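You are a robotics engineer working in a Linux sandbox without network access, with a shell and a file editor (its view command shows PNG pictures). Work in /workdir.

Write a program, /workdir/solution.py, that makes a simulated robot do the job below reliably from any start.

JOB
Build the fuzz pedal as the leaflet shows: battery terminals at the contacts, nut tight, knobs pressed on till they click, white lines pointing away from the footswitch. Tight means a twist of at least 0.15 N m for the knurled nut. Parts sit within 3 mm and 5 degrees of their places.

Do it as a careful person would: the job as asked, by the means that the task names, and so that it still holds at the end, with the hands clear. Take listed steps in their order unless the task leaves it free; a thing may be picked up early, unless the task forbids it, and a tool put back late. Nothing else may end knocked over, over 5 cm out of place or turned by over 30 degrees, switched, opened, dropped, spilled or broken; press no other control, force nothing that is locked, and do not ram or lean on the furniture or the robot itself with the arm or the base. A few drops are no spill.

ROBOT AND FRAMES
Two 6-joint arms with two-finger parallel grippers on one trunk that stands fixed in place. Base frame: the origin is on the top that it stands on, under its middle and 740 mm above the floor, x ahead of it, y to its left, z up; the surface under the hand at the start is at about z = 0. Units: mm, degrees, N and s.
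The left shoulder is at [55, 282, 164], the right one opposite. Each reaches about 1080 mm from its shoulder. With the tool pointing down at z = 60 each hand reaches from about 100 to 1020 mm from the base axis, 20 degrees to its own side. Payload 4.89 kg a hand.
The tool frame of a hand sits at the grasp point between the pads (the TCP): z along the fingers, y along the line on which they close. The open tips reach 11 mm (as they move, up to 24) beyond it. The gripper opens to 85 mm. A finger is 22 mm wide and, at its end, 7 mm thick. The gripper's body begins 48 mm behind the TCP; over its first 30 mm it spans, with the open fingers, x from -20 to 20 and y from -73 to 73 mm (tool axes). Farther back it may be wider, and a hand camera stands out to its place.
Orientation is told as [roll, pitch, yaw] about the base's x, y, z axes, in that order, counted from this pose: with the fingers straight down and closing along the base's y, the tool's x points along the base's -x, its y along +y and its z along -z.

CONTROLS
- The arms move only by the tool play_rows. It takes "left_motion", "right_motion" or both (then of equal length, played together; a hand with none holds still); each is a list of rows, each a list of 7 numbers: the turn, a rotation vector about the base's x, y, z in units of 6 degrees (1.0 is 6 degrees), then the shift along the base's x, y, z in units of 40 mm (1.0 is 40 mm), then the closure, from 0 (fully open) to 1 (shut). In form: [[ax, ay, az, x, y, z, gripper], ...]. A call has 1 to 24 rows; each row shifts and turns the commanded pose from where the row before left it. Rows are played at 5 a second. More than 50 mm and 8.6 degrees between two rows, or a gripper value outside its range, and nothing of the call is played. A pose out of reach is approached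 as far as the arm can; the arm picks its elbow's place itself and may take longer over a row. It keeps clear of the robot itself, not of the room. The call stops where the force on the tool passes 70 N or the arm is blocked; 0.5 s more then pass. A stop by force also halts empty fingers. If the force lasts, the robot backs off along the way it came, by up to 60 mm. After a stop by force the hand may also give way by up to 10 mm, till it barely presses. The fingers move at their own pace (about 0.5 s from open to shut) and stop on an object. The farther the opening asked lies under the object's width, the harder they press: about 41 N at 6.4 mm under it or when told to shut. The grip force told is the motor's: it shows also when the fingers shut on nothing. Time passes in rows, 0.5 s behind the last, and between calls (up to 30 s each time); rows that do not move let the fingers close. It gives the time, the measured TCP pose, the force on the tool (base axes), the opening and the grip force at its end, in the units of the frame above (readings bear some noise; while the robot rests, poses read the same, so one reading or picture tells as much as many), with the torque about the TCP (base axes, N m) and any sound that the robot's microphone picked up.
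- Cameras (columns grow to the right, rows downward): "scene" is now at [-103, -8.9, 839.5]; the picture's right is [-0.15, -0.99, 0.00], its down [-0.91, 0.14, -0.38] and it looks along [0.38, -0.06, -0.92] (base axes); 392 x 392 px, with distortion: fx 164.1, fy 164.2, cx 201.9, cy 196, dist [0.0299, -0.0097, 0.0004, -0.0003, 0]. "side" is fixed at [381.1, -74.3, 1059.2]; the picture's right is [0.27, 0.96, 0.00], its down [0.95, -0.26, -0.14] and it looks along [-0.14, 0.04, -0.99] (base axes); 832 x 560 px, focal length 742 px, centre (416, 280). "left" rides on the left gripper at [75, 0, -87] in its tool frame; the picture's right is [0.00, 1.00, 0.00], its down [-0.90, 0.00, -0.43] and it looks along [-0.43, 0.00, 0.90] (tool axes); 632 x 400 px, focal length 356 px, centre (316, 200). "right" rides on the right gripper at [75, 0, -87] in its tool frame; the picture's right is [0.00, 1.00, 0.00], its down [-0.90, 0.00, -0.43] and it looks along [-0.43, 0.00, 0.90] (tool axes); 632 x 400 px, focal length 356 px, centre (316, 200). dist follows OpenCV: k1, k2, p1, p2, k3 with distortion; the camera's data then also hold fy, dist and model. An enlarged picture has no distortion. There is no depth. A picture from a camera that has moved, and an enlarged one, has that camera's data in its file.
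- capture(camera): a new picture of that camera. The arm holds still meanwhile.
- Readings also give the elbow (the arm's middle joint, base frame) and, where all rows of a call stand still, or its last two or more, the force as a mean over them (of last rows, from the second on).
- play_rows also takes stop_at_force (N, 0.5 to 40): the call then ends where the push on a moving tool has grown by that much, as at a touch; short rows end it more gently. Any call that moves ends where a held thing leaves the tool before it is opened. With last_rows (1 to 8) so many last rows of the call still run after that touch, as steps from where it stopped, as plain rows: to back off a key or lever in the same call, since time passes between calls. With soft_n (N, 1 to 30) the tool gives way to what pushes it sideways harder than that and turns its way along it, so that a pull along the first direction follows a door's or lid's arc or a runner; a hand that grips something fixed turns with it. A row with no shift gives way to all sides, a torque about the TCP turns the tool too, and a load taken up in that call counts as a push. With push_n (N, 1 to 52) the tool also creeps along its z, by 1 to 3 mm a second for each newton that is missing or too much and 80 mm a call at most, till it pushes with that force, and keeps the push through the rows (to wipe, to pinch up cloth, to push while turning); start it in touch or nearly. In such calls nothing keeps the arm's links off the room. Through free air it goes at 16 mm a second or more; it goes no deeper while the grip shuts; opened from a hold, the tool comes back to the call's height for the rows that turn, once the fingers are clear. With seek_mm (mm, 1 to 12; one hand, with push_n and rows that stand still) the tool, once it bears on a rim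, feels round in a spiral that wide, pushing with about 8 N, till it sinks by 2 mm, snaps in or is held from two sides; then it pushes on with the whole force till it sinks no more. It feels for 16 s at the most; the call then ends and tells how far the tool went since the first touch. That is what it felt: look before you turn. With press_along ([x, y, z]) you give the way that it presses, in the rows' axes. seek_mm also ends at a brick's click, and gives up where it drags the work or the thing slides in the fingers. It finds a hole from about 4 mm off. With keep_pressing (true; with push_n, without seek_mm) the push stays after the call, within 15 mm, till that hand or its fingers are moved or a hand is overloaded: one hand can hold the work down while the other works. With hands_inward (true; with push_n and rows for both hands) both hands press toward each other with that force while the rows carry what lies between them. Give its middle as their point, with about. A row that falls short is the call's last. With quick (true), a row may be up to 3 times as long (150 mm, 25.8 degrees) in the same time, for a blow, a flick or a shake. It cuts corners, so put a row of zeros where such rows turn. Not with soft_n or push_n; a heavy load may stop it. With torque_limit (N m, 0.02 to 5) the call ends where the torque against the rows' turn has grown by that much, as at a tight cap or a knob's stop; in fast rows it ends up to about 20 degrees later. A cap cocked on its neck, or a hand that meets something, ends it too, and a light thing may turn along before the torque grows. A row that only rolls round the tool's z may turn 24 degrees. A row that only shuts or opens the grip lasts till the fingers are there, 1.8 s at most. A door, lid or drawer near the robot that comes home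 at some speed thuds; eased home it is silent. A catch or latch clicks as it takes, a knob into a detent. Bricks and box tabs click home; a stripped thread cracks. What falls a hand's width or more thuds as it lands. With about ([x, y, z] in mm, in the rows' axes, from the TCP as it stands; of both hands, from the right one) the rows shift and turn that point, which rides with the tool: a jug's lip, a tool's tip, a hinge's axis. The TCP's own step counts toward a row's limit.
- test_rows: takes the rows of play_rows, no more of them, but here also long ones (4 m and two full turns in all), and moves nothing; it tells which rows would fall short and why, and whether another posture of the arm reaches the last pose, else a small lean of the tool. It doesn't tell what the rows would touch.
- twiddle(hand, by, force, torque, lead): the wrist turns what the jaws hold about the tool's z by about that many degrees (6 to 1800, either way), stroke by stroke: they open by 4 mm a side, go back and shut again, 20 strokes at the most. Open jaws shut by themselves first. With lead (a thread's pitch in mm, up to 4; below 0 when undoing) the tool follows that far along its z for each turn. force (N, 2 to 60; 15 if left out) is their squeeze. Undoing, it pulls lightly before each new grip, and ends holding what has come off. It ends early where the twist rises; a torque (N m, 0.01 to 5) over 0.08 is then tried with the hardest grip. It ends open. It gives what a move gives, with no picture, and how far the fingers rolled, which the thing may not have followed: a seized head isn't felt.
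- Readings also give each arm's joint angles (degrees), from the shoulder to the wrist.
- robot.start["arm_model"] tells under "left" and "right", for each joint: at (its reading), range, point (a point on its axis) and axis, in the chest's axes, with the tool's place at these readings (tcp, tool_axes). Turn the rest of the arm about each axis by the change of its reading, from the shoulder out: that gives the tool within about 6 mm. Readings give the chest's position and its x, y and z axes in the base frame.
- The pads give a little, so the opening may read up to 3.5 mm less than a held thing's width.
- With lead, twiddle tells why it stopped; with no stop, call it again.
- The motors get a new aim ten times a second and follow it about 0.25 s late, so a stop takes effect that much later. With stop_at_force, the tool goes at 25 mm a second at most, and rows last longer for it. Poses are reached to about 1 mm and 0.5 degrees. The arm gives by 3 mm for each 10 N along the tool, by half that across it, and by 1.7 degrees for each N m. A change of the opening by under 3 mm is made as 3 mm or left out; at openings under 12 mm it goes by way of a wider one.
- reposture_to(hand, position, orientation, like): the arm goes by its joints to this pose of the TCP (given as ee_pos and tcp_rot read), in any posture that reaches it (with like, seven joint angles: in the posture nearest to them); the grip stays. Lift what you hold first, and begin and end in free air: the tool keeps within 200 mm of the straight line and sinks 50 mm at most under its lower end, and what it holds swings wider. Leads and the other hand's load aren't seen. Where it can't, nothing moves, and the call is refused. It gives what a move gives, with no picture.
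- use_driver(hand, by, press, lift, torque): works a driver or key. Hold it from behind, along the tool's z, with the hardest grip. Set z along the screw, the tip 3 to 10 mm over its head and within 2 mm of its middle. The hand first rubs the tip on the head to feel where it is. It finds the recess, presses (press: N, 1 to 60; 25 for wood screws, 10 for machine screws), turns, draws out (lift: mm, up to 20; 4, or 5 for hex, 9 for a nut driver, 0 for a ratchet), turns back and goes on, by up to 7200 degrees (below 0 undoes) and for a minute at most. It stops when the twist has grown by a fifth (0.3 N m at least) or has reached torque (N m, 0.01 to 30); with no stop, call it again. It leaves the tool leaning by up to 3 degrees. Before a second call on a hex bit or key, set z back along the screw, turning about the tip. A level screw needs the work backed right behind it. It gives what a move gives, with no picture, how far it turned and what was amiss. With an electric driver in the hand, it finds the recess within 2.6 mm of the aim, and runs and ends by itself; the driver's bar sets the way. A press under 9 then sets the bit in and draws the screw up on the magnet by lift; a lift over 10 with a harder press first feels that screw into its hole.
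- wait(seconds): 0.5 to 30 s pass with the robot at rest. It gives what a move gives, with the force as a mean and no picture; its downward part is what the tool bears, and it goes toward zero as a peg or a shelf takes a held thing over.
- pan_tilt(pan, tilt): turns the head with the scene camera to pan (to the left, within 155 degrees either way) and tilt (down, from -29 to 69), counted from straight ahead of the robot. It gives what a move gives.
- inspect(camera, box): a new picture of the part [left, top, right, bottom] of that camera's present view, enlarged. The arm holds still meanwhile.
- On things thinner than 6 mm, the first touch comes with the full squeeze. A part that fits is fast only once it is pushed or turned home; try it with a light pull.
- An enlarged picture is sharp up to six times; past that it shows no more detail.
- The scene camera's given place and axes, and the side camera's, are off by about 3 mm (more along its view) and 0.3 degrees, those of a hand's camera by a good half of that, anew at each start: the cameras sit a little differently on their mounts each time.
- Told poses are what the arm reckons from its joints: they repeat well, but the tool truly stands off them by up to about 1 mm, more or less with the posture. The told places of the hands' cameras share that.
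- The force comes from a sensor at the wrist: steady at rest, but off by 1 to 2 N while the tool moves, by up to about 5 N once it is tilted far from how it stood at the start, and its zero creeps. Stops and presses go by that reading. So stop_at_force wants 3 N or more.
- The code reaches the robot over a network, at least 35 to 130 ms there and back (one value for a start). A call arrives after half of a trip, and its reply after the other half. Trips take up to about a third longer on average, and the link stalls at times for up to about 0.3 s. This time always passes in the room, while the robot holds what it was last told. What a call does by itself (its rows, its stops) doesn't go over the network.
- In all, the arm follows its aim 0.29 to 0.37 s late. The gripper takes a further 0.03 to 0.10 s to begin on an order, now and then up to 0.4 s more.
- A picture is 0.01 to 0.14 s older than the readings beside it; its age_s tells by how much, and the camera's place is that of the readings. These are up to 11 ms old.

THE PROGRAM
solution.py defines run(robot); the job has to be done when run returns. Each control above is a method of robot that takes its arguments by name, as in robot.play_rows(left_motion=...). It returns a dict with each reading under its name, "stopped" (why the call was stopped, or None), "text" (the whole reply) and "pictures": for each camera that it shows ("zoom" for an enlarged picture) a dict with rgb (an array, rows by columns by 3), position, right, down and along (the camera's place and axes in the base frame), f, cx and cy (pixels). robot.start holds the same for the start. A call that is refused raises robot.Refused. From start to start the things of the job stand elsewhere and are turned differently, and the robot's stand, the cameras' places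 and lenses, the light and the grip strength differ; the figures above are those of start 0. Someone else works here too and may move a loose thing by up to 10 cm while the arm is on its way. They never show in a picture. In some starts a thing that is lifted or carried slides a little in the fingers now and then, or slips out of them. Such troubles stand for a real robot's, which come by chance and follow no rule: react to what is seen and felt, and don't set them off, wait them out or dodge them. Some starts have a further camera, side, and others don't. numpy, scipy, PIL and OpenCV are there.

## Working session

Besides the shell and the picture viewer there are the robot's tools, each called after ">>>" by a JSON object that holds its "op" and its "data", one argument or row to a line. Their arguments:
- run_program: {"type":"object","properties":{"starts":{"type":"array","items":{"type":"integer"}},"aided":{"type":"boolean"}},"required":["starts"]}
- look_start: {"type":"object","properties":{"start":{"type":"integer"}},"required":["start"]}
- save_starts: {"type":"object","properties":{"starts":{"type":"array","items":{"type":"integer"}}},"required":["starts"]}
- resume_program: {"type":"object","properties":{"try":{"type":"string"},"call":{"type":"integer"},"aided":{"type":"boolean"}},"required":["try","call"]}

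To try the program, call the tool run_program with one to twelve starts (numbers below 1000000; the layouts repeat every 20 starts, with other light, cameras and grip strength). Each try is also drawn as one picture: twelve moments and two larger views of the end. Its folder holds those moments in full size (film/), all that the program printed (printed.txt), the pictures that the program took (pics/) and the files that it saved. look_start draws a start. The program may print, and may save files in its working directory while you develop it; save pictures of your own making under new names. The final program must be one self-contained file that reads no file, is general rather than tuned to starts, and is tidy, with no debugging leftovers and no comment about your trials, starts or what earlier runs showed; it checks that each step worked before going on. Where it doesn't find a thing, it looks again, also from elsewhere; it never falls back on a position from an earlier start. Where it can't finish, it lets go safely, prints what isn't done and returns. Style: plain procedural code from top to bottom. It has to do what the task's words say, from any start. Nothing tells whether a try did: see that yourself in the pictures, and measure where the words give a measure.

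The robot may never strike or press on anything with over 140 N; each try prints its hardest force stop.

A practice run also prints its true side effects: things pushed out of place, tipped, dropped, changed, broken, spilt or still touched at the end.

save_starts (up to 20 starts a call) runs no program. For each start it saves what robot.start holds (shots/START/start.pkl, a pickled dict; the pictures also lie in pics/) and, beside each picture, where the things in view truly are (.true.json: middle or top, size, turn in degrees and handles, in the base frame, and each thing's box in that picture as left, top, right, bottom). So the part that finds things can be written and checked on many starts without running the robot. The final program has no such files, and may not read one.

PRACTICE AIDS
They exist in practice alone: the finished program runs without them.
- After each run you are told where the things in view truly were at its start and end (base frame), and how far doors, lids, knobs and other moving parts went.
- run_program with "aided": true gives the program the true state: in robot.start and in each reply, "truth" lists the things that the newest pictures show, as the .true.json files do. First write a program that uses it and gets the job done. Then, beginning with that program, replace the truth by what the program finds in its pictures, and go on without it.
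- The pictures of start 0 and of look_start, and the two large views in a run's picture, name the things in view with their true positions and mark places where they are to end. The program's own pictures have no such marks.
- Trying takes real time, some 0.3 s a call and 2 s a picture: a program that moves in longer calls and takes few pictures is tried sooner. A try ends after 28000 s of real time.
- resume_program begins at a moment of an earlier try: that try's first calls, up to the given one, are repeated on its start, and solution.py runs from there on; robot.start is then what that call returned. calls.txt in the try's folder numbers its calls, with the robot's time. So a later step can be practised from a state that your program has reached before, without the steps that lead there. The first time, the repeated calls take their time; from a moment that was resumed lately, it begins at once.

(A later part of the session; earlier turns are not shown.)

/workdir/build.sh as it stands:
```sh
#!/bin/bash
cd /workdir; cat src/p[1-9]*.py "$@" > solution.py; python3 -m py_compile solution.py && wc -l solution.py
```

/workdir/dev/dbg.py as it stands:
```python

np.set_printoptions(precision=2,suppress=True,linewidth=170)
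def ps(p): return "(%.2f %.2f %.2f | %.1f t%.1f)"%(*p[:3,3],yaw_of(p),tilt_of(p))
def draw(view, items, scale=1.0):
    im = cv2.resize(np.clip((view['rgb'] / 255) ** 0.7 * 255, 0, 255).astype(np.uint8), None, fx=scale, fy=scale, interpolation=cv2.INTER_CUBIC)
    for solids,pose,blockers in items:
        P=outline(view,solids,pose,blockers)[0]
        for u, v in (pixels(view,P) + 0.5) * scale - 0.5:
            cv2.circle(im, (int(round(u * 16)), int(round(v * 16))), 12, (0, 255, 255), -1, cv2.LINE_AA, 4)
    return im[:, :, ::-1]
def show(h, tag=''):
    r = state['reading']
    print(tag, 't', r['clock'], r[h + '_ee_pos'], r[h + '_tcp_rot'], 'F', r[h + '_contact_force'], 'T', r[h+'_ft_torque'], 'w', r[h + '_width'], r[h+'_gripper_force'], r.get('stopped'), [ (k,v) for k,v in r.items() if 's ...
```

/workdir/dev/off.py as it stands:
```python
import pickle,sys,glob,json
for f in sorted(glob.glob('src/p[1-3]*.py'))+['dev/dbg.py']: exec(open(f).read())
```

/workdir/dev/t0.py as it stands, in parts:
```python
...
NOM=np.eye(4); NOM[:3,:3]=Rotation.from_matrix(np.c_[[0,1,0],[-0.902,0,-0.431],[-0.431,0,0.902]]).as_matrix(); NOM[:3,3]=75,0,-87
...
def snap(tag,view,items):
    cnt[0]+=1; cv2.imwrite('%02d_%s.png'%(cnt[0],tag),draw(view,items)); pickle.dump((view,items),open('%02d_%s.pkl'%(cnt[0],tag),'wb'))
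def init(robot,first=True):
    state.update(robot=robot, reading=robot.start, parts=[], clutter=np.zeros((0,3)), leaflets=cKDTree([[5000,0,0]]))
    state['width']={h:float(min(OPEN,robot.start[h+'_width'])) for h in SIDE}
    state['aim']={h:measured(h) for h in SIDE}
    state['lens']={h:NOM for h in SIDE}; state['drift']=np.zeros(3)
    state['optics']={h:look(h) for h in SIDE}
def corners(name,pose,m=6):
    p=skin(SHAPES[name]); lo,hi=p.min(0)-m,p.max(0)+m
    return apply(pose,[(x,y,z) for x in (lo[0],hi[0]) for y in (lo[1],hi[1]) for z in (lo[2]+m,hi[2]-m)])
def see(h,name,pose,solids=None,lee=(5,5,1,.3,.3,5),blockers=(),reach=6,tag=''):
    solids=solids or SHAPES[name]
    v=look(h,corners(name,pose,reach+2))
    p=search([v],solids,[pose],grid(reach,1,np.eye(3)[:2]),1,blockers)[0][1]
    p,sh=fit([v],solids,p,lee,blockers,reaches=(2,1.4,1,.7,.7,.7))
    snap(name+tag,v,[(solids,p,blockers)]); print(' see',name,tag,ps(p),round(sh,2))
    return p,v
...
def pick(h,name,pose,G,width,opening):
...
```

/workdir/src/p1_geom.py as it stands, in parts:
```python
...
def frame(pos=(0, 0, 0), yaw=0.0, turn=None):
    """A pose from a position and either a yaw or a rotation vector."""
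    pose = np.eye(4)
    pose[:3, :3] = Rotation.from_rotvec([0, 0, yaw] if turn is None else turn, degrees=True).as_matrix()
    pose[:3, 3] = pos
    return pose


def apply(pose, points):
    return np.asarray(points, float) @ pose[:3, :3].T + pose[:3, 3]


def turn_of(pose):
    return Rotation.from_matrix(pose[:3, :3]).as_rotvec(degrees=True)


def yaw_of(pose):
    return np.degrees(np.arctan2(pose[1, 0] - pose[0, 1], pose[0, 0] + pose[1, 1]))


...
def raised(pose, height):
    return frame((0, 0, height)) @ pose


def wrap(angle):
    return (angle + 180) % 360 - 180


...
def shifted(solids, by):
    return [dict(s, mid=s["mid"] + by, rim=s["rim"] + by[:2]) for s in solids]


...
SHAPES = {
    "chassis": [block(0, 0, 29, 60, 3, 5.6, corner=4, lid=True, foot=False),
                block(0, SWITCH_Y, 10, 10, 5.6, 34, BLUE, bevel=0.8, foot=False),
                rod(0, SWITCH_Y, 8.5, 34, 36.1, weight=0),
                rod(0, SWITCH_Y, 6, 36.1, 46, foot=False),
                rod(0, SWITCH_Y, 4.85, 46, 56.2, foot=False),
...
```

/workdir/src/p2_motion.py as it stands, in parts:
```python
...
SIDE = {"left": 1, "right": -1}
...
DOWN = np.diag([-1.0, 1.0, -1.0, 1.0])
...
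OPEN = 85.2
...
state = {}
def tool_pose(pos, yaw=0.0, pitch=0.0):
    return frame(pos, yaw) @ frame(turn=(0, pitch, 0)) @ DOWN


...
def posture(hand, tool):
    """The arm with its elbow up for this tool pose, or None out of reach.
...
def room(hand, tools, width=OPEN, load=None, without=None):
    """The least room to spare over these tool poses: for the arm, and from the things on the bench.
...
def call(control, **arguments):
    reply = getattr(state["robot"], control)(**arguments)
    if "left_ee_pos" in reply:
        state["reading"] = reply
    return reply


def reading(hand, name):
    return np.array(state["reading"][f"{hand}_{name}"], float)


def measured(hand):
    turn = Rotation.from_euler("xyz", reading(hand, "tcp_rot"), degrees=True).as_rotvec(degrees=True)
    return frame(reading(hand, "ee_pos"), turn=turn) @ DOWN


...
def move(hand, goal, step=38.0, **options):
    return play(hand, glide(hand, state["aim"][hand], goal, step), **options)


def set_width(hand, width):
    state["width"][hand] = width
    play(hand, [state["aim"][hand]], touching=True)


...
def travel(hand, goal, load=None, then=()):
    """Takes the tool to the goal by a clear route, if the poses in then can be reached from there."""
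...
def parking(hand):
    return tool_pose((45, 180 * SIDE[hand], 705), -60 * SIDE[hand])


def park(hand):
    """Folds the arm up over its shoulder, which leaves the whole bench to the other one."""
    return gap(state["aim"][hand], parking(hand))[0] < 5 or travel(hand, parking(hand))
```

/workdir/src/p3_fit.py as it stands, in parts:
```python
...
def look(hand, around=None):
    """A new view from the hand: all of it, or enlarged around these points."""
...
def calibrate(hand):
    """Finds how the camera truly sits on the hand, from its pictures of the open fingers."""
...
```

>>> {"op": "run_program", "data": {
  "starts": [30,31,32,33,34,35,36,37,38,39]
}}

```text
start 30: the program ran to its end; ended at 21 s after 22 calls; force stops 0; side effects: none; picture: runs/014_start30/film.png
truly, at the start (base frame, mm): pedal chassis middle [232.0, -97.0, 29.0], turned -32.0 degrees; block battery middle [342.0, 112.0, 9.0], turned 143.0 degrees; circuit board middle [293.0, 143.0, 15.0], turned -166.0 degrees; pedal shell middle [69.0, -206.0, 16.0], turned 55.0 degrees; knurled nut middle [463.0, 78.0, 5.0], turned -19.0 degrees; pointer knob middle [381.0, -356.0, 8.0], turned -40.0 degrees; pointer knob middle [331.0, -293.0, 8.0], turned 50.0 degrees; pointer knob middle [379.0, -129.0, 8.0], turned 54.0 degrees; pedal leaflet middle [582.0, -196.0, 133.0], turned -91.0 degrees; board rest middle [303.0, 45.0, 8.0], turned -90.0 degrees; pickup cover middle [378.0, 370.0, 10.0], turned -87.0 degrees; steel pole middle [293.0, 310.0, 17.0], turned -90.0 degrees; steel pole middle [293.0, 340.0, 17.0], turned -90.0 degrees; steel pole middle [253.0, 310.0, 17.0], turned -90.0 degrees; steel pole middle [293.0, 370.0, 17.0], turned -90.0 degrees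; steel pole middle [253.0, 340.0, 17.0], turned -90.0 degrees
truly, at the end (base frame, mm): pedal chassis middle [232.0, -97.0, 29.0], turned -32.0 degrees; block battery middle [342.0, 112.0, 9.0], turned 143.0 degrees; circuit board middle [293.0, 143.0, 15.0], turned -166.0 degrees; pedal shell middle [69.0, -206.0, 16.0], turned 55.0 degrees; knurled nut middle [463.0, 78.0, 5.0], turned -19.0 degrees; pointer knob middle [381.0, -356.0, 8.0], turned -40.0 degrees; pointer knob middle [331.0, -293.0, 8.0], turned 50.0 degrees; pointer knob middle [379.0, -129.0, 8.0], turned 54.0 degrees; pedal leaflet middle [582.0, -196.0, 133.0], turned -91.0 degrees; board rest middle [303.0, 45.0, 8.0], turned -90.0 degrees
GRIP 30.8 29.3 0.0
CAL True [ 74.24  -1.01 -83.4 ]

start 31: the program ran to its end; ended at 23 s after 22 calls; force stops 0; side effects: none; picture: runs/014_start31/film.png
truly, at the start (base frame, mm): pedal chassis middle [197.0, 38.0, 29.0], turned 16.0 degrees; block battery middle [51.0, 213.0, 9.0], turned -162.0 degrees; circuit board middle [411.0, 146.0, 15.0], turned 25.0 degrees; pedal shell middle [402.0, 28.0, 16.0], turned -5.0 degrees; knurled nut middle [422.0, 243.0, 5.0], turned -66.0 degrees; pointer knob middle [320.0, -133.0, 8.0], turned 1.0 degrees; pointer knob middle [289.0, -90.0, 8.0], turned -162.0 degrees; pointer knob middle [280.0, -21.0, 8.0], turned 173.0 degrees; pedal leaflet middle [581.0, 88.0, 133.0], turned -85.0 degrees; pickup leaflet middle [627.0, 660.0, 133.0], turned -90.0 degrees; pickup cover middle [378.0, 470.0, 10.0], turned -87.0 degrees; steel pole middle [293.0, 410.0, 17.0], turned -90.0 degrees; steel pole middle [293.0, 440.0, 17.0], turned -90.0 degrees; steel pole middle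 [293.0, 470.0, 17.0], turned -90.0 degrees; steel pole middle [293.0, 500.0, 17.0], turned -90.0 degrees; board rest middle [303.0, 145.0, 8.0], turned -90.0 degrees
truly, at the end (base frame, mm): pedal chassis middle [197.0, 38.0, 29.0], turned 16.0 degrees; block battery middle [51.0, 213.0, 9.0], turned -162.0 degrees; circuit board middle [411.0, 146.0, 15.0], turned 25.0 degrees; pedal shell middle [402.0, 28.0, 16.0], turned -5.0 degrees; knurled nut middle [422.0, 243.0, 5.0], turned -66.0 degrees; pointer knob middle [320.0, -133.0, 8.0], turned 1.0 degrees; pointer knob middle [289.0, -90.0, 8.0], turned -162.0 degrees; pointer knob middle [280.0, -21.0, 8.0], turned 173.0 degrees
GRIP 18.4 18.6 0.0
CAL True [ 74.13  -1.55 -85.44]

start 32: the program ran to its end; ended at 20 s after 22 calls; force stops 0; side effects: none; picture: runs/014_start32/film.png
truly, at the start (base frame, mm): pedal chassis middle [441.0, 14.0, 29.0], turned 58.0 degrees; block battery middle [256.0, 276.0, 9.0], turned 11.0 degrees; circuit board middle [307.0, -158.0, 26.0], turned 97.0 degrees; pedal shell middle [182.0, -25.0, 16.0], turned 32.0 degrees; knurled nut middle [310.0, 276.0, 5.0], turned -124.0 degrees; pointer knob middle [178.0, -178.0, 8.0], turned 157.0 degrees; pointer knob middle [487.0, -207.0, 8.0], turned 156.0 degrees; pedal leaflet middle [627.0, 82.0, 133.0], turned -88.0 degrees; board rest middle [303.0, 145.0, 8.0], turned -90.0 degrees; pickup cover middle [378.0, 470.0, 10.0], turned -87.0 degrees; steel pole middle [293.0, 410.0, 17.0], turned -90.0 degrees; steel pole middle [293.0, 440.0, 17.0], turned -90.0 degrees; steel pole middle [253.0, 410.0, 17.0], turned -90.0 degrees; steel pole middle [293.0, 470.0, 17.0], turned -90.0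 degrees; steel pole middle [253.0, 440.0, 17.0], turned -90.0 degrees
truly, at the end (base frame, mm): pedal chassis middle [441.0, 14.0, 29.0], turned 58.0 degrees; block battery middle [256.0, 276.0, 9.0], turned 11.0 degrees; circuit board middle [307.0, -158.0, 26.0], turned 97.0 degrees; pedal shell middle [182.0, -25.0, 16.0], turned 32.0 degrees; knurled nut middle [310.0, 276.0, 5.0], turned -124.0 degrees; pointer knob middle [178.0, -178.0, 8.0], turned 157.0 degrees; pointer knob middle [487.0, -207.0, 8.0], turned 156.0 degrees
GRIP 31.4 31.6 0.0
CAL True [ 76.15  -0.44 -85.85]

start 33: the program ran to its end; ended at 21 s after 22 calls; force stops 0; side effects: none; picture: runs/014_start33/film.png
truly, at the start (base frame, mm): pedal chassis middle [228.0, 43.0, 29.0], turned 64.0 degrees; block battery middle [117.0, 175.0, 9.0], turned -124.0 degrees; circuit board middle [294.0, 326.0, 15.0], turned -178.0 degrees; pedal shell middle [119.0, -103.0, 16.0], turned -71.0 degrees; knurled nut middle [271.0, 220.0, 5.0], turned -8.0 degrees; pointer knob middle [226.0, -124.0, 8.0], turned 126.0 degrees; pointer knob middle [183.0, -177.0, 8.0], turned -87.0 degrees; pointer knob middle [130.0, -224.0, 8.0], turned 59.0 degrees; pedal leaflet middle [533.0, 27.0, 133.0], turned -91.0 degrees; pickup cover middle [278.0, 470.0, 10.0], turned -87.0 degrees; steel pole middle [193.0, 410.0, 17.0], turned -90.0 degrees; steel pole middle [193.0, 440.0, 17.0], turned -90.0 degrees; pickup leaflet middle [527.0, 660.0, 133.0], turned -90.0 degrees; steel pole middle [193.0, 470.0, 17.0], turned -90.0 degrees; steel pole middle [193.0, 500.0, 17.0], turned -90.0 degrees; steel pole middle [153.0, 410.0, 17.0], turned -90.0 degrees
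truly, at the end (base frame, mm): pedal chassis middle [228.0, 43.0, 29.0], turned 64.0 degrees; block battery middle [117.0, 175.0, 9.0], turned -124.0 degrees; circuit board middle [294.0, 326.0, 15.0], turned -178.0 degrees; pedal shell middle [119.0, -103.0, 16.0], turned -71.0 degrees; knurled nut middle [271.0, 220.0, 5.0], turned -8.0 degrees; pointer knob middle [226.0, -124.0, 8.0], turned 126.0 degrees; pointer knob middle [183.0, -177.0, 8.0], turned -87.0 degrees; pointer knob middle [130.0, -224.0, 8.0], turned 59.0 degrees; pedal leaflet middle [533.0, 27.0, 133.0], turned -91.0 degrees
GRIP 34.2 30.5 0.0
CAL True [ 77.13  -1.19 -87.82]

start 34: the program ran to its end; ended at 20 s after 22 calls; force stops 0; side effects: none; picture: runs/014_start34/film.png
truly, at the start (base frame, mm): pedal chassis middle [348.0, -74.0, 29.0], turned 178.0 degrees; block battery middle [294.0, 185.0, 9.0], turned 136.0 degrees; circuit board middle [252.0, -17.0, 22.0], turned 29.0 degrees; pedal shell middle [429.0, -289.0, 16.0], turned 91.0 degrees; knurled nut middle [319.0, 85.0, 5.0], turned -150.0 degrees; pointer knob middle [105.0, -55.0, 8.0], turned -29.0 degrees; pointer knob middle [260.0, -101.0, 8.0], turned 37.0 degrees; pointer knob middle [385.0, -192.0, 8.0], turned -87.0 degrees; pedal leaflet middle [533.0, 34.0, 133.0], turned -94.0 degrees; pickup cover middle [328.0, 420.0, 10.0], turned -87.0 degrees
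truly, at the end (base frame, mm): pedal chassis middle [348.0, -74.0, 29.0], turned 178.0 degrees; block battery middle [294.0, 185.0, 9.0], turned 136.0 degrees; circuit board middle [252.0, -17.0, 22.0], turned 29.0 degrees; pedal shell middle [429.0, -289.0, 16.0], turned 91.0 degrees; knurled nut middle [319.0, 85.0, 5.0], turned -150.0 degrees; pointer knob middle [105.0, -55.0, 8.0], turned -29.0 degrees; pointer knob middle [260.0, -101.0, 8.0], turned 37.0 degrees; pointer knob middle [385.0, -192.0, 8.0], turned -87.0 degrees; pedal leaflet middle [533.0, 34.0, 133.0], turned -94.0 degrees; board rest middle [210.0, 40.0, 8.0], turned -100.0 degrees
GRIP 22.1 20.0 0.0
CAL True [ 75.61  -2.33 -84.56]

start 35: the program ran to its end; ended at 19 s after 22 calls; force stops 0; side effects: none; picture: runs/014_start35/film.png
truly, at the start (base frame, mm): pedal chassis middle [157.0, -196.0, 29.0], turned 2.0 degrees; block battery middle [225.0, 276.0, 9.0], turned -169.0 degrees; circuit board middle [316.0, 171.0, 15.0], turned -13.0 degrees; pedal shell middle [343.0, -159.0, 16.0], turned 108.0 degrees; knurled nut middle [293.0, 22.0, 5.0], turned -170.0 degrees; pointer knob middle [233.0, -174.0, 8.0], turned 170.0 degrees; pointer knob middle [219.0, -218.0, 8.0], turned -109.0 degrees; pointer knob middle [272.0, -312.0, 8.0], turned 9.0 degrees; pedal leaflet middle [549.0, -23.0, 133.0], turned -97.0 degrees
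truly, at the end (base frame, mm): pedal chassis middle [157.0, -196.0, 29.0], turned 2.0 degrees; block battery middle [225.0, 276.0, 9.0], turned -169.0 degrees; circuit board middle [316.0, 171.0, 15.0], turned -13.0 degrees; pedal shell middle [343.0, -159.0, 16.0], turned 108.0 degrees; knurled nut middle [293.0, 22.0, 5.0], turned -170.0 degrees; pointer knob middle [233.0, -174.0, 8.0], turned 170.0 degrees; pointer knob middle [219.0, -218.0, 8.0], turned -109.0 degrees; pointer knob middle [272.0, -312.0, 8.0], turned 9.0 degrees; pedal leaflet middle [549.0, -23.0, 133.0], turned -97.0 degrees; board rest middle [253.0, 95.0, 8.0], turned -90.0 degrees
GRIP 34.3 35.8 0.0
CAL True [ 74.31  -0.39 -88.9 ]

start 36: the program ran to its end; ended at 20 s after 22 calls; force stops 0; side effects: none; picture: runs/014_start36/film.png
truly, at the start (base frame, mm): pedal chassis middle [132.0, -28.0, 29.0], turned -25.0 degrees; block battery middle [247.0, 274.0, 9.0], turned -62.0 degrees; circuit board middle [163.0, 157.0, 15.0], turned 117.0 degrees; pedal shell middle [337.0, -276.0, 16.0], turned -157.0 degrees; knurled nut middle [435.0, 88.0, 5.0], turned -9.0 degrees; pointer knob middle [322.0, -50.0, 8.0], turned 49.0 degrees; pointer knob middle [216.0, -154.0, 8.0], turned 52.0 degrees; pointer knob middle [471.0, -270.0, 8.0], turned -57.0 degrees; pedal leaflet middle [629.0, 4.0, 133.0], turned -89.0 degrees; board rest middle [303.0, 95.0, 8.0], turned -90.0 degrees; pickup cover middle [378.0, 420.0, 10.0], turned -87.0 degrees; steel pole middle [293.0, 360.0, 17.0], turned -90.0 degrees; steel pole middle [293.0, 390.0, 17.0], turned -90.0 degrees
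truly, at the end (base frame, mm): pedal chassis middle [132.0, -28.0, 29.0], turned -25.0 degrees; block battery middle [247.0, 274.0, 9.0], turned -62.0 degrees; circuit board middle [163.0, 157.0, 15.0], turned 117.0 degrees; pedal shell middle [337.0, -276.0, 16.0], turned -157.0 degrees; knurled nut middle [435.0, 88.0, 5.0], turned -9.0 degrees; pointer knob middle [322.0, -50.0, 8.0], turned 49.0 degrees; pointer knob middle [216.0, -154.0, 8.0], turned 52.0 degrees; pointer knob middle [471.0, -270.0, 8.0], turned -57.0 degrees; pedal leaflet middle [629.0, 4.0, 133.0], turned -89.0 degrees; board rest middle [303.0, 95.0, 8.0], turned -90.0 degrees
GRIP 34.3 36.3 0.0
CAL True [ 74.4   -0.72 -84.49]

start 37: the program ran to its end; ended at 20 s after 22 calls; force stops 0; side effects: none; picture: runs/014_start37/film.png
truly, at the start (base frame, mm): pedal chassis middle [142.0, -110.0, 29.0], turned -4.0 degrees; block battery middle [105.0, 94.0, 9.0], turned -39.0 degrees; circuit board middle [428.0, 136.0, 15.0], turned -165.0 degrees; pedal shell middle [224.0, -363.0, 16.0], turned 12.0 degrees; knurled nut middle [425.0, 214.0, 5.0], turned 95.0 degrees; pointer knob middle [276.0, -18.0, 8.0], turned 51.0 degrees; pointer knob middle [312.0, -144.0, 8.0], turned -55.0 degrees; pointer knob middle [420.0, -112.0, 8.0], turned -75.0 degrees; pedal leaflet middle [587.0, -94.0, 133.0], turned -88.0 degrees; pickup cover middle [378.0, 370.0, 10.0], turned -87.0 degrees; steel pole middle [293.0, 310.0, 17.0], turned -90.0 degrees; steel pole middle [293.0, 340.0, 17.0], turned -90.0 degrees; steel pole middle [293.0, 370.0, 17.0], turned -90.0 degrees; steel pole middle [253.0, 310.0, 17.0], turned -90.0 degrees; steel pole middle [293.0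, 400.0, 17.0], turned -90.0 degrees; steel pole middle [253.0, 340.0, 17.0], turned -90.0 degrees
truly, at the end (base frame, mm): pedal chassis middle [142.0, -110.0, 29.0], turned -4.0 degrees; block battery middle [105.0, 94.0, 9.0], turned -39.0 degrees; circuit board middle [428.0, 136.0, 15.0], turned -165.0 degrees; pedal shell middle [224.0, -363.0, 16.0], turned 12.0 degrees; knurled nut middle [425.0, 214.0, 5.0], turned 95.0 degrees; pointer knob middle [276.0, -18.0, 8.0], turned 51.0 degrees; pointer knob middle [312.0, -144.0, 8.0], turned -55.0 degrees; pointer knob middle [420.0, -112.0, 8.0], turned -75.0 degrees; pedal leaflet middle [587.0, -94.0, 133.0], turned -88.0 degrees; board rest middle [303.0, 45.0, 8.0], turned -90.0 degrees
GRIP 14.9 18.7 0.0
CAL True [ 75.84  -0.37 -84.16]

start 38: the program ran to its end; ended at 21 s after 22 calls; force stops 0; side effects: none; picture: runs/014_start38/film.png
truly, at the start (base frame, mm): pedal chassis middle [333.0, 55.0, 29.0], turned 72.0 degrees; block battery middle [295.0, 225.0, 9.0], turned 148.0 degrees; circuit board middle [364.0, -97.0, 15.0], turned 175.0 degrees; pedal shell middle [136.0, 77.0, 16.0], turned -118.0 degrees; knurled nut middle [403.0, 260.0, 5.0], turned -45.0 degrees; pointer knob middle [269.0, -145.0, 8.0], turned 17.0 degrees; pointer knob middle [269.0, -50.0, 8.0], turned 62.0 degrees; pointer knob middle [414.0, -36.0, 8.0], turned 98.0 degrees; pedal leaflet middle [614.0, 111.0, 133.0], turned -87.0 degrees; pickup leaflet middle [627.0, 660.0, 133.0], turned -90.0 degrees; pickup cover middle [378.0, 470.0, 10.0], turned -87.0 degrees; board rest middle [303.0, 145.0, 8.0], turned -90.0 degrees
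truly, at the end (base frame, mm): pedal chassis middle [333.0, 55.0, 29.0], turned 72.0 degrees; block battery middle [295.0, 225.0, 9.0], turned 148.0 degrees; circuit board middle [364.0, -97.0, 15.0], turned 175.0 degrees; pedal shell middle [136.0, 77.0, 16.0], turned -118.0 degrees; knurled nut middle [403.0, 260.0, 5.0], turned -45.0 degrees; pointer knob middle [269.0, -145.0, 8.0], turned 17.0 degrees; pointer knob middle [269.0, -50.0, 8.0], turned 62.0 degrees; pointer knob middle [414.0, -36.0, 8.0], turned 98.0 degrees
GRIP 26.1 29.1 0.0
CAL True [ 75.75  -1.62 -87.06]

start 39: the program ran to its end; ended at 20 s after 22 calls; force stops 0; side effects: none; picture: runs/014_start39/film.png
truly, at the start (base frame, mm): pedal chassis middle [176.0, 137.0, 29.0], turned 72.0 degrees; block battery middle [216.0, -7.0, 9.0], turned 97.0 degrees; circuit board middle [264.0, -151.0, 15.0], turned -88.0 degrees; pedal shell middle [244.0, -403.0, 16.0], turned -160.0 degrees; knurled nut middle [339.0, 84.0, 5.0], turned 107.0 degrees; pointer knob middle [134.0, -172.0, 8.0], turned -24.0 degrees; pointer knob middle [329.0, -210.0, 8.0], turned -83.0 degrees; pointer knob middle [308.0, -58.0, 8.0], turned 94.0 degrees; pedal leaflet middle [508.0, -152.0, 133.0], turned -87.0 degrees; pickup cover middle [328.0, 370.0, 10.0], turned -87.0 degrees; board rest middle [253.0, 45.0, 8.0], turned -90.0 degrees
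truly, at the end (base frame, mm): pedal chassis middle [176.0, 137.0, 29.0], turned 72.0 degrees; block battery middle [216.0, -7.0, 9.0], turned 97.0 degrees; circuit board middle [264.0, -151.0, 15.0], turned -88.0 degrees; pedal shell middle [244.0, -403.0, 16.0], turned -160.0 degrees; knurled nut middle [339.0, 84.0, 5.0], turned 107.0 degrees; pointer knob middle [134.0, -172.0, 8.0], turned -24.0 degrees; pointer knob middle [329.0, -210.0, 8.0], turned -83.0 degrees; pointer knob middle [308.0, -58.0, 8.0], turned 94.0 degrees; pedal leaflet middle [508.0, -152.0, 133.0], turned -87.0 degrees; board rest middle [253.0, 45.0, 8.0], turned -90.0 degrees
GRIP 33.5 30.8 0.0
CAL True [ 75.32   0.14 -85.68]
```

```bash
cd /workdir && cat > dev/t5.py <<'E'

def run(robot):
    init(robot); h='left'
    for k in SIDE:
        a=state['aim'][k]; move(k,raised(a,max(0,345-a[2,3])))
    park('right'); travel(h,tool_pose((300,100,300)))
    calibrate(h)
    t=[q for q in call('capture',camera='scene')['truth']+robot.start['truth'] if q['name']=='knurled nut'][0]
    G=tool_pose((0,0,5+23.7),0)
    import builtins; sh=globals()['show']; globals()['show']=lambda *a:None
    held=pick(h,'nut',frame((*t['centre'][:2],0),0),G,24,44)
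    g1=reading(h,'gripper_force'); set_width(h,0); g2=reading(h,'gripper_force')
    move(h,raised(state['aim'][h],28.7+1-state['aim'][h][2,3]))
    out=[]
    for i in range(9):
        r=call('play_rows',left_motion=[[0,0,0,0,0,-1.5/40,1]]+[[0]*6+[1]]*2); out.append((r['left_ee_pos'][2],r['left_contact_force'][2]))
    print('G',g1,g2,out)
E
./build.sh dev/dbg.py dev/t0.py dev/t5.py
```

```text
680 solution.py
```

>>> {"op": "run_program", "data": {
  "starts": [37,0],
  "aided": true
}}

```text
start 37: the program ran to its end; ended at 35 s after 32 calls; force stops 0; side effects: pedal nut is still touched; picture: runs/015_start37/film.png
truly, at the start (base frame, mm): pedal chassis middle [142.0, -110.0, 29.0], turned -4.0 degrees; block battery middle [105.0, 94.0, 9.0], turned -39.0 degrees; circuit board middle [428.0, 136.0, 15.0], turned -165.0 degrees; pedal shell middle [224.0, -363.0, 16.0], turned 12.0 degrees; knurled nut middle [425.0, 214.0, 5.0], turned 95.0 degrees; pointer knob middle [276.0, -18.0, 8.0], turned 51.0 degrees; pointer knob middle [312.0, -144.0, 8.0], turned -55.0 degrees; pointer knob middle [420.0, -112.0, 8.0], turned -75.0 degrees; pedal leaflet middle [587.0, -94.0, 133.0], turned -88.0 degrees; pickup cover middle [378.0, 370.0, 10.0], turned -87.0 degrees; steel pole middle [293.0, 310.0, 17.0], turned -90.0 degrees; steel pole middle [293.0, 340.0, 17.0], turned -90.0 degrees; steel pole middle [293.0, 370.0, 17.0], turned -90.0 degrees; steel pole middle [253.0, 310.0, 17.0], turned -90.0 degrees; steel pole middle [293.0, 400.0, 17.0], turned -90.0 degrees; steel pole middle [253.0, 340.0, 17.0], turned -90.0 degrees
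truly, at the end (base frame, mm): pedal chassis middle [142.0, -110.0, 29.0], turned -4.0 degrees; block battery middle [105.0, 94.0, 9.0], turned -39.0 degrees; circuit board middle [428.0, 136.0, 15.0], turned -165.0 degrees; pedal shell middle [224.0, -363.0, 16.0], turned 12.0 degrees; knurled nut middle [425.0, 214.0, 5.0], turned 95.0 degrees; pointer knob middle [276.0, -18.0, 8.0], turned 51.0 degrees; pointer knob middle [312.0, -144.0, 8.0], turned -55.0 degrees; pointer knob middle [420.0, -112.0, 8.0], turned -75.0 degrees; pickup cover middle [378.0, 370.0, 10.0], turned -87.0 degrees; steel pole middle [293.0, 310.0, 17.0], turned -90.0 degrees; steel pole middle [293.0, 340.0, 17.0], turned -90.0 degrees; steel pole middle [253.0, 310.0, 17.0], turned -90.0 degrees; steel pole middle [293.0, 370.0, 17.0], turned -90.0 degrees; board rest middle [303.0, 45.0, 8.0], turned -90.0 degrees; steel pole middle [253.0, 340.0, 17.0], turned -90.0 degrees; pole holder middle [273.0, 370.0, 7.0], turned -90.0 degrees
 see nut  (425.10 214.24 -0.04 | 0.0 t0.0) 0.96
 see nut low (425.08 214.12 -0.48 | 0.0 t0.0) 0.86
G 22.4 22.7 [(29.1, 0.9), (29.1, 5.7), (29.0, 11.3), (28.2, 12.1), (26.4, 12.1), (25.2, 11.9), (24.3, 14.3), (24.3, 17.0), (24.3, 22.8)]

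start 0: the program ran to its end; ended at 36 s after 32 calls; force stops 0; side effects: pedal nut is still touched; picture: runs/015_start0/film.png
truly, at the start (base frame, mm): pedal chassis middle [277.0, -37.0, 29.0], turned -11.0 degrees; block battery middle [227.0, 186.0, 9.0], turned 108.0 degrees; circuit board middle [384.0, 74.0, 15.0], turned -56.0 degrees; pedal shell middle [137.0, 34.0, 16.0], turned -29.0 degrees; knurled nut middle [404.0, 171.0, 5.0], turned 60.0 degrees; pointer knob middle [108.0, -238.0, 8.0], turned 43.0 degrees; pointer knob middle [210.0, -210.0, 8.0], turned 67.0 degrees; pointer knob middle [317.0, -127.0, 8.0], turned -83.0 degrees; pedal leaflet middle [564.0, -8.0, 133.0], turned -89.0 degrees; pickup leaflet middle [577.0, 610.0, 133.0], turned -90.0 degrees; pickup cover middle [328.0, 420.0, 10.0], turned -87.0 degrees; steel pole middle [243.0, 360.0, 17.0], turned -90.0 degrees; steel pole middle [243.0, 390.0, 17.0], turned -90.0 degrees
truly, at the end (base frame, mm): pedal chassis middle [277.0, -37.0, 29.0], turned -11.0 degrees; block battery middle [227.0, 186.0, 9.0], turned 108.0 degrees; circuit board middle [384.0, 74.0, 15.0], turned -56.0 degrees; pedal shell middle [137.0, 34.0, 16.0], turned -29.0 degrees; knurled nut middle [405.0, 169.0, 5.0], turned 60.0 degrees; pointer knob middle [108.0, -238.0, 8.0], turned 43.0 degrees; pointer knob middle [210.0, -210.0, 8.0], turned 67.0 degrees; pointer knob middle [317.0, -127.0, 8.0], turned -83.0 degrees; board rest middle [253.0, 95.0, 8.0], turned -90.0 degrees; pedal leaflet middle [564.0, -8.0, 133.0], turned -89.0 degrees; steel pole middle [243.0, 360.0, 17.0], turned -90.0 degrees; pickup cover middle [328.0, 420.0, 10.0], turned -87.0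 degrees; steel pole middle [243.0, 390.0, 17.0], turned -90.0 degrees; steel pole middle [203.0, 360.0, 17.0], turned -90.0 degrees; steel pole middle [243.0, 420.0, 17.0], turned -90.0 degrees; steel pole middle [203.0, 390.0, 17.0], turned -90.0 degrees
 see nut  (403.53 170.13 -0.16 | -0.0 t0.0) 0.97
 see nut low (404.17 169.98 -0.90 | 0.0 t0.0) 0.94
G 39.9 40.4 [(28.2, 0.8), (28.2, 3.1), (28.1, 8.6), (28.1, 10.7), (28.1, 16.0), (28.0, 18.9), (26.7, 20.8), (25.3, 20.8), (24.2, 20.9)]
```

```bash
cd /workdir
cat > dev/t3.py <<'E'

def txt(): 
    t=state['reading']['text']; t=' | '.join(l for l in t.split('\n') if not l.startswith(('left_','right_','chest','head','clock','left joints','stopped')))
    if t: print('   >>',t)
def run(robot):
    init(robot); h='left'
    state['lens'][h]=frame((73.8,.42,-87.62))@frame(turn=turn_of(NOM))@frame(turn=(0,0,.09))
    def show(h,tag=''):
        r=state['reading']; print(tag,r['left_ee_pos'],r['left_tcp_rot'][2],r['left_contact_force'],r['left_ft_torque'][2],r['left_width'],bool(r.get('stopped')),end=' ')
    def tr():
        t=call('capture',camera=h)['truth']; print([(q['centre'][2],q['yaw']) for q in t if q['name'] in('pedal chassis','knurled nut')])
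    state['width'][h]=16
    def roll(by,step,still=0,after=0,**kw):
        g=1-state['width'][h]/OPEN; n=int(abs(by)/step+.999)
        r=call('play_rows',left_motion=[[0]*6+[g]]*still+[[0,0,by/n/6,0,0,0,g]]*n+[[0]*6+[g]]*after,**kw); state['aim'][h]=measured(h)
        if kw: show(h,'roll %d'%by); tr(); txt()
        return r
    def lift():
        f=reading(h,'contact_force')[2]; call('play_rows',left_motion=[[0,0,0,0,0,(4+0.4*max(f,0))/40,1-state['width'][h]/OPEN]]); state['aim'][h]=measured(h)
    xy=measured(h)[:2,3]
    set_width(h,33); state['aim'][h]=measured(h); move(h,tool_pose((*xy,53+3+24.2),-101)); set_width(h,14.5)
    for i in range(10):
        roll((99-yaw_of(measured(h)@DOWN))%360,23); move(h,tool_pose((*xy,measured(h)[2,3]),99))
        r=roll(-280,14,4,push_n=25,torque_limit=0.1)
        if i==0: snap('top',look(h,corners('nut',frame((*xy,44)),20)),[])
        if r['stopped']: break
        lift()
    for push in (20,30,40,50):
        lift(); roll((60-yaw_of(measured(h)@DOWN))%360-(360 if push>20 else 0)*0,23) if push==20 else None
        for k in range(3): roll(-10,2,5,4,push_n=push)
    lift()
E
./build.sh dev/dbg.py dev/t0.py dev/t3.py
```

```text
694 solution.py
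```

>>> {"op": "resume_program", "data": {
  "try": "009_start0",
  "call": 113,
  "aided": true
}}

```text
start 0: the program ran to its end; ended at 280 s after 75 calls; force stops 0; side effects: none; picture: runs/016_start0/film.png
truly, at the start (base frame, mm): pedal chassis middle [277.0, -37.0, 29.0], turned -11.0 degrees; block battery middle [227.0, 186.0, 9.0], turned 108.0 degrees; circuit board middle [384.0, 74.0, 15.0], turned -56.0 degrees; pedal shell middle [137.0, 34.0, 16.0], turned -29.0 degrees; knurled nut middle [404.0, 171.0, 5.0], turned 60.0 degrees; pointer knob middle [108.0, -238.0, 8.0], turned 43.0 degrees; pointer knob middle [210.0, -210.0, 8.0], turned 67.0 degrees; pointer knob middle [317.0, -127.0, 8.0], turned -83.0 degrees; pedal leaflet middle [564.0, -8.0, 133.0], turned -89.0 degrees; pickup leaflet middle [577.0, 610.0, 133.0], turned -90.0 degrees; pickup cover middle [328.0, 420.0, 10.0], turned -87.0 degrees; steel pole middle [243.0, 360.0, 17.0], turned -90.0 degrees; steel pole middle [243.0, 390.0, 17.0], turned -90.0 degrees
truly, at the end (base frame, mm): pedal chassis middle [281.0, -37.0, 29.0], turned -12.0 degrees; circuit board middle [286.0, -17.0, 40.0], turned -12.0 degrees; pedal shell middle [282.0, -38.0, 22.0], turned -12.0 degrees; knurled nut middle [274.0, -74.0, 43.0], turned -62.0 degrees; pointer knob middle [108.0, -238.0, 8.0], turned 43.0 degrees; pointer knob middle [210.0, -210.0, 8.0], turned 67.0 degrees; pointer knob middle [317.0, -127.0, 8.0], turned -83.0 degrees; board rest middle [253.0, 95.0, 8.0], turned -90.0 degrees; pedal leaflet middle [564.0, -8.0, 133.0], turned -89.0 degrees; steel pole middle [243.0, 360.0, 17.0], turned -90.0 degrees
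roll -280 [270.3, -71.7, 76.8] 179.0 [-3.7, 6.0, 25.2] 0.05 11.6 False [(29.0, -11.0), (48.0, 40.0)]
roll -280 [270.7, -72.6, 76.0] 179.0 [-4.5, 2.6, 25.6] 0.05 14.8 False [(29.0, -11.0), (47.0, 120.0)]
roll -280 [269.4, -73.0, 75.4] 179.1 [-5.2, 0.4, 24.6] 0.05 14.8 False [(29.0, -11.0), (47.0, -159.0)]
roll -280 [270.7, -73.1, 74.5] 179.3 [-5.7, 3.3, 25.3] 0.06 15.2 False [(29.0, -11.0), (46.0, -79.0)]
roll -280 [270.2, -73.2, 73.8] 179.1 [-4.6, 3.1, 24.9] 0.03 10.8 False [(29.0, -11.0), (45.0, 2.0)]
roll -280 [270.0, -73.4, 73.2] 178.9 [-5.0, -0.9, 24.3] 0.05 14.8 False [(29.0, -11.0), (44.0, 82.0)]
roll -280 [269.6, -73.3, 72.2] 179.2 [-6.0, 0.9, 26.9] 0.05 14.4 False [(29.0, -11.0), (44.0, 162.0)]
roll -280 [271.3, -73.3, 71.8] -99.7 [0.2, 1.2, 1.7] 0.01 14.4 True [(29.0, -11.0), (43.0, -46.0)]
roll -10 [271.4, -75.6, 71.6] 50.2 [-4.6, -0.8, 21.5] 0.14 14.8 False [(29.0, -11.0), (43.0, -48.0)]
roll -10 [270.7, -75.9, 71.8] 40.1 [-5.1, -4.4, 18.3] 0.15 14.4 False [(29.0, -11.0), (43.0, -49.0)]
roll -10 [270.3, -76.0, 71.8] 30.2 [-7.5, -4.5, 18.7] 0.2 14.8 False [(29.0, -11.0), (43.0, -50.0)]
roll -10 [270.7, -75.2, 71.7] 20.4 [-5.6, -0.3, 28.4] 0.24 14.8 False [(29.0, -11.0), (43.0, -52.0)]
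roll -10 [270.0, -75.6, 71.7] 10.5 [-8.8, 0.2, 29.6] 0.29 14.8 False [(29.0, -11.0), (43.0, -53.0)]
roll -10 [269.5, -75.1, 71.6] 0.3 [-11.3, 1.1, 30.1] 0.27 14.8 False [(29.0, -11.0), (43.0, -54.0)]
roll -10 [270.7, -74.2, 71.7] -9.5 [-7.3, 4.2, 39.4] 0.32 11.6 False [(29.0, -11.0), (43.0, -55.0)]
roll -10 [270.8, -74.2, 71.7] -19.6 [-9.2, 5.8, 39.7] 0.27 11.6 False [(29.0, -11.0), (43.0, -56.0)]
roll -10 [271.1, -74.1, 71.7] -29.6 [-7.0, 5.5, 39.8] 0.29 11.6 False [(29.0, -11.0), (43.0, -57.0)]
roll -10 [271.8, -74.3, 71.5] -39.2 [-8.5, 7.4, 49.9] 0.4 14.8 False [(29.0, -11.0), (43.0, -61.0)]
roll -10 [272.1, -75.1, 71.5] -49.2 [-5.8, 6.7, 48.8] 0.42 14.8 False [(29.0, -12.0), (43.0, -62.0)]
roll -10 [273.0, -76.0, 71.3] -59.4 [-3.9, 3.4, 50.2] 0.35 14.8 False [(29.0, -12.0), (43.0, -62.0)]
```

```bash
cd /workdir
sed -n '/^11[3-9]\|^1[2-6][0-9]/p' runs/016_start0/calls.txt | tr '\n' ';'
cat > dev/t6.py <<'E'

def txt(): 
    t=state['reading']['text']; t=' | '.join(l for l in t.split('\n') if not l.startswith(('left_','right_','chest','head','clock','left joints','right joints','stopped')))
    if t: print('   >>',t)
def sh(h,tag=''):
    r=state['reading']; print(tag,r[h+'_ee_pos'],r[h+'_tcp_rot'][2],r[h+'_contact_force'],r[h+'_ft_torque'][2],r[h+'_width'],r[h+'_gripper_force'],'STOP' if r.get('stopped') else '',end=' ')
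def tr(h):
    t=call('capture',camera=h)['truth']; t={q['name']:q['yaw'] for q in t}; print('rel',wrap(t['knurled nut']-t['pedal chassis']),t['pedal chassis'])
def roll(h,by,step,still=0,after=0,**kw):
    g=1-state['width'][h]/OPEN; n=int(abs(by)/step+.999)
    return call('play_rows',**{h+'_motion':[[0]*6+[g]]*still+[[0,0,by/n/6,0,0,0,g]]*n+[[0]*6+[g]]*after},**kw)
def setup(robot):
    init(robot); h='left'
    state['lens'][h]=frame((73.8,.42,-87.62))@frame(turn=turn_of(NOM))@frame(turn=(0,0,.09))
    SHAPES['ped']=shifted(SHAPES['shell'],np.array([0,0,5.6]))+SHAPES['chassis'][4:6]+shifted(SHAPES['board'][6:12],np.array([0,21,24.6]))
def run(robot):
    setup(robot); h='left'; state['width'][h]=14.5
    P=frame((278.1,-35.8,-0.4),-11.4)
    move(h,raised(state['aim'][h],40)); set_width(h,40); move(h,tool_pose(apply(P,(0,0,130)),-101))
    P,v=see(h,'ped',P)
    H=P@frame((0,-50,32),90)@frame(turn=(0,-60,0))@DOWN
    print(ps(H@DOWN),room('right',[H,H@frame((0,0,-60))],80))
    print(travel('right',raised(H@frame((0,0,-60)),60))); move('right',H@frame((0,0,-60))); move('right',H,step=10,stop_at_force=8); set_width('right',50); sh('right'); print()
    P,v=see(h,'ped',P)
    move(h,tool_pose(apply(P,(0,-38,130)),-70)); move(h,tool_pose(apply(P,(0,-38,38.6+2+23.7)),-70),step=10,stop_at_force=8); call('wait',seconds=.5); sh(h,'free'); tr(h)
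    call('capture',camera='scene')
E
./build.sh dev/dbg.py dev/t0.py dev/t6.py
```

```text
113 135.9 s play_rows;114 135.9 s capture;115 136.0 s capture;116 137.5 s play_rows;117 138.4 s play_rows;118 139.5 s play_rows;119 142.1 s play_rows;120 143.0 s play_rows;121 148.5 s play_rows;122 148.5 s capture;123 148.6 s inspect;124 149.4 s play_rows;125 152.8 s play_rows;126 153.8 s play_rows;127 160.1 s play_rows;128 160.1 s capture;129 161.1 s play_rows;130 164.4 s play_rows;131 165.3 s play_rows;132 172.0 s play_rows;133 172.1 s capture;134 173.0 s play_rows;135 176.3 s play_rows;136 177.2 s play_rows;137 183.1 s play_rows;138 183.2 s capture;139 184.1 s play_rows;140 187.4 s play_rows;141 188.3 s play_rows;142 196.6 s play_rows;143 196.7 s capture;144 198.3 s play_rows;145 201.6 s play_rows;146 202.5 s play_rows;147 209.2 s play_rows;148 209.2 s capture;149 210.2 s play_rows;150 213.5 s play_rows;151 214.4 s play_rows;152 220.3 s play_rows;153 220.3 s capture;154 221.3 s play_rows;155 224.6 s play_rows;156 225.5 s play_rows;157 230.8 s play_rows;158 230.9 s capture;159 231.8 s play_rows;160 233.9 s play_rows;161 237.4 s play_rows;162 237.5 s capture;163 241.0 s play_rows;164 241.1 s capture;165 244.6 s play_rows;166 244.7 s capture;167 245.6 s play_rows;168 249.1 s play_rows;169 249.1 s capture;689 solution.py
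```

>>> {"op": "resume_program", "data": {
  "try": "016_start0",
  "call": 160,
  "aided": true
}}

```text
start 0: the program ran to its end; ended at 253 s after 15 calls; force stops 0; side effects: none; picture: runs/017_start0/film.png
truly, at the start (base frame, mm): pedal chassis middle [277.0, -37.0, 29.0], turned -11.0 degrees; block battery middle [227.0, 186.0, 9.0], turned 108.0 degrees; circuit board middle [384.0, 74.0, 15.0], turned -56.0 degrees; pedal shell middle [137.0, 34.0, 16.0], turned -29.0 degrees; knurled nut middle [404.0, 171.0, 5.0], turned 60.0 degrees; pointer knob middle [108.0, -238.0, 8.0], turned 43.0 degrees; pointer knob middle [210.0, -210.0, 8.0], turned 67.0 degrees; pointer knob middle [317.0, -127.0, 8.0], turned -83.0 degrees; pedal leaflet middle [564.0, -8.0, 133.0], turned -89.0 degrees; pickup leaflet middle [577.0, 610.0, 133.0], turned -90.0 degrees; pickup cover middle [328.0, 420.0, 10.0], turned -87.0 degrees; steel pole middle [243.0, 360.0, 17.0], turned -90.0 degrees; steel pole middle [243.0, 390.0, 17.0], turned -90.0 degrees
truly, at the end (base frame, mm): pedal chassis middle [278.0, -36.0, 29.0], turned -11.0 degrees; circuit board middle [282.0, -15.0, 40.0], turned -11.0 degrees; pedal shell middle [279.0, -36.0, 22.0], turned -11.0 degrees; knurled nut middle [271.0, -73.0, 43.0], turned -46.0 degrees; pointer knob middle [108.0, -238.0, 8.0], turned 43.0 degrees; pointer knob middle [210.0, -210.0, 8.0], turned 67.0 degrees; pointer knob middle [317.0, -127.0, 8.0], turned -83.0 degrees; board rest middle [253.0, 95.0, 8.0], turned -90.0 degrees; pedal leaflet middle [564.0, -8.0, 133.0], turned -89.0 degrees; steel pole middle [243.0, 360.0, 17.0], turned -90.0 degrees
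 see ped  (279.31 -35.99 -0.53 | -11.2 t0.3) 0.71
(269.45 -85.07 31.38 | 79.0 t60.1) (-inf, -inf)
False
 [76.0, -157.1, 622.9] 62.0 [0.0, 0.1, -1.0] 0.01 50.1 0.0  
 see ped  (279.41 -36.04 -0.47 | -11.2 t0.4) 0.74
free [271.6, -73.8, 63.0] -69.8 [0.2, -0.9, -0.2] 0.03 40.4 0.0  rel -35.0 -11.0
```

```bash
cd /workdir && python3 - <<'E'
s=open('dev/t6.py').read()
a=s.index("def run(robot)")
open('dev/t6lib.py','w').write(s[:a])
open('dev/t6.py','w').write(s[a:].replace("H=P@frame((0,-50,32),90)@frame(turn=(0,-60,0))@DOWN","H=P@frame((0,-52,32),-90)@frame(turn=(0,58,0))@DOWN"))
E
cat > dev/chk.py <<'E'
exec(open('dev/off.py').read())
state.update(parts=[], clutter=np.zeros((0,3)), leaflets=cKDTree([[5000,0,0]]))
P=frame((279,-36,0),-11)
state['aim']={'left':tool_pose(apply(P,(0,-38,64)),-70),'right':parking('right')}
for pitch in (40,50,58,65):
  for dy in (-30,0,30):
    H=P@frame((0,-52,32),-90)@frame(turn=(0,pitch,0))@DOWN
    a=posture('right',H); print(pitch,a and (round(a['roll']),round(a['heading'])),room('right',[H],80)); break
E
python3 dev/chk.py
```

```text
40 None (-inf, -inf)
50 None (-inf, -inf)
58 None (-inf, -inf)
65 None (-inf, -inf)
```

```bash
cd /workdir && cat > dev/t6.py <<'E'
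def run(robot):
    setup(robot); h='left'; state['width'][h]=14.5
    P=frame((279.3,-36,-0.4),-11.2)
    move(h,raised(state['aim'][h],60)); set_width(h,80)
    H=P@frame((0,52,32),90)@frame(turn=(0,55,0))@DOWN
    print(room(h,[H,H@frame((0,0,-60))],80), travel(h,raised(H@frame((0,0,-60)),40))); move(h,H@frame((0,0,-60))); move(h,H,step=10,stop_at_force=8); set_width(h,50); sh(h); print()
    h='right'; set_width(h,OPEN); print(travel(h,tool_pose((330,-250,300),60)),calibrate(h)); set_width(h,40)
    print(travel(h,tool_pose(apply(P,(0,-38,130)),79)))
    N,v=see(h,'nut',P@frame((0,-38,38.6)),lee=(3,3,.2,.1,.1,1))
    move(h,tool_pose(N[:3,3]+[0,0,2+23.7],79),step=10,stop_at_force=8); call('wait',seconds=.5); sh(h,'free'); tr(h)
    snap('scene',dict(rgb=call('capture',camera='side')['pictures']['side']['rgb']),[])
E
./build.sh dev/dbg.py dev/t0.py dev/t6lib.py dev/t6.py
```

```text
689 solution.py
```

>>> {"op": "resume_program", "data": {
  "try": "016_start0",
  "call": 160,
  "aided": true
}}

```text
start 0: the program ran to its end; ended at 261 s after 22 calls; force stops 0; side effects: pedal shell is still touched; picture: runs/018_start0/film.png
truly, at the start (base frame, mm): pedal chassis middle [277.0, -37.0, 29.0], turned -11.0 degrees; block battery middle [227.0, 186.0, 9.0], turned 108.0 degrees; circuit board middle [384.0, 74.0, 15.0], turned -56.0 degrees; pedal shell middle [137.0, 34.0, 16.0], turned -29.0 degrees; knurled nut middle [404.0, 171.0, 5.0], turned 60.0 degrees; pointer knob middle [108.0, -238.0, 8.0], turned 43.0 degrees; pointer knob middle [210.0, -210.0, 8.0], turned 67.0 degrees; pointer knob middle [317.0, -127.0, 8.0], turned -83.0 degrees; pedal leaflet middle [564.0, -8.0, 133.0], turned -89.0 degrees; pickup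 leaflet middle [577.0, 610.0, 133.0], turned -90.0 degrees; pickup cover middle [328.0, 420.0, 10.0], turned -87.0 degrees; steel pole middle [243.0, 360.0, 17.0], turned -90.0 degrees; steel pole middle [243.0, 390.0, 17.0], turned -90.0 degrees
truly, at the end (base frame, mm): pedal chassis middle [279.0, -36.0, 29.0], turned -11.0 degrees; circuit board middle [283.0, -16.0, 40.0], turned -11.0 degrees; pedal shell middle [279.0, -37.0, 22.0], turned -11.0 degrees; knurled nut middle [271.0, -74.0, 43.0], turned -46.0 degrees; pointer knob middle [108.0, -238.0, 8.0], turned 43.0 degrees; pointer knob middle [317.0, -127.0, 8.0], turned -83.0 degrees; board rest middle [253.0, 95.0, 8.0], turned -90.0 degrees; pedal leaflet middle [564.0, -8.0, 133.0], turned -89.0 degrees; pickup cover middle [328.0, 420.0, 10.0], turned -87.0 degrees; pole holder middle [223.0, 420.0, 7.0], turned -90.0 degrees
(np.float64(28.146230132575177), np.float64(50.0)) True
 [289.1, 15.6, 32.5] 78.4 [1.0, 3.0, -0.3] -0.06 58.0 39.9  
True True
True
 see nut  (270.82 -71.56 38.24 | -11.2 t0.0) 0.9
free [270.0, -72.4, 63.9] 79.0 [-0.3, -0.2, -0.4] 0.01 40.0 0.0  rel -35.0 -11.0
```

```bash
cd /workdir && tail -2 runs/018_start0/calls.txt; cat > dev/t6.py <<'E'
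def run(robot):
    setup(robot); h='right'; state['width']['left']=50
    def ramp(n,step,**kw):
        out=[]
        for k in range(n):
            r=roll(h,step,3,3 if kw else 0,0,**kw); t={q['name']:q['yaw'] for q in call('capture',camera=h)['truth']}
            out.append("%d:%.2f(%.0f)"%(wrap(t['knurled nut']-t['pedal chassis']),r[h+'_ft_torque'][2],r[h+'_contact_force'][2]))
        print(' '.join(out)); sh(h); print()
    set_width(h,16); sh(h); print()
    ramp(14,-3)
    ramp(12,3)
    ramp(14,-3,push_n=10)
E
./build.sh dev/dbg.py dev/t0.py dev/t6lib.py dev/t6.py
```

```text
181 260.8 s capture
182 260.8 s capture
690 solution.py
```

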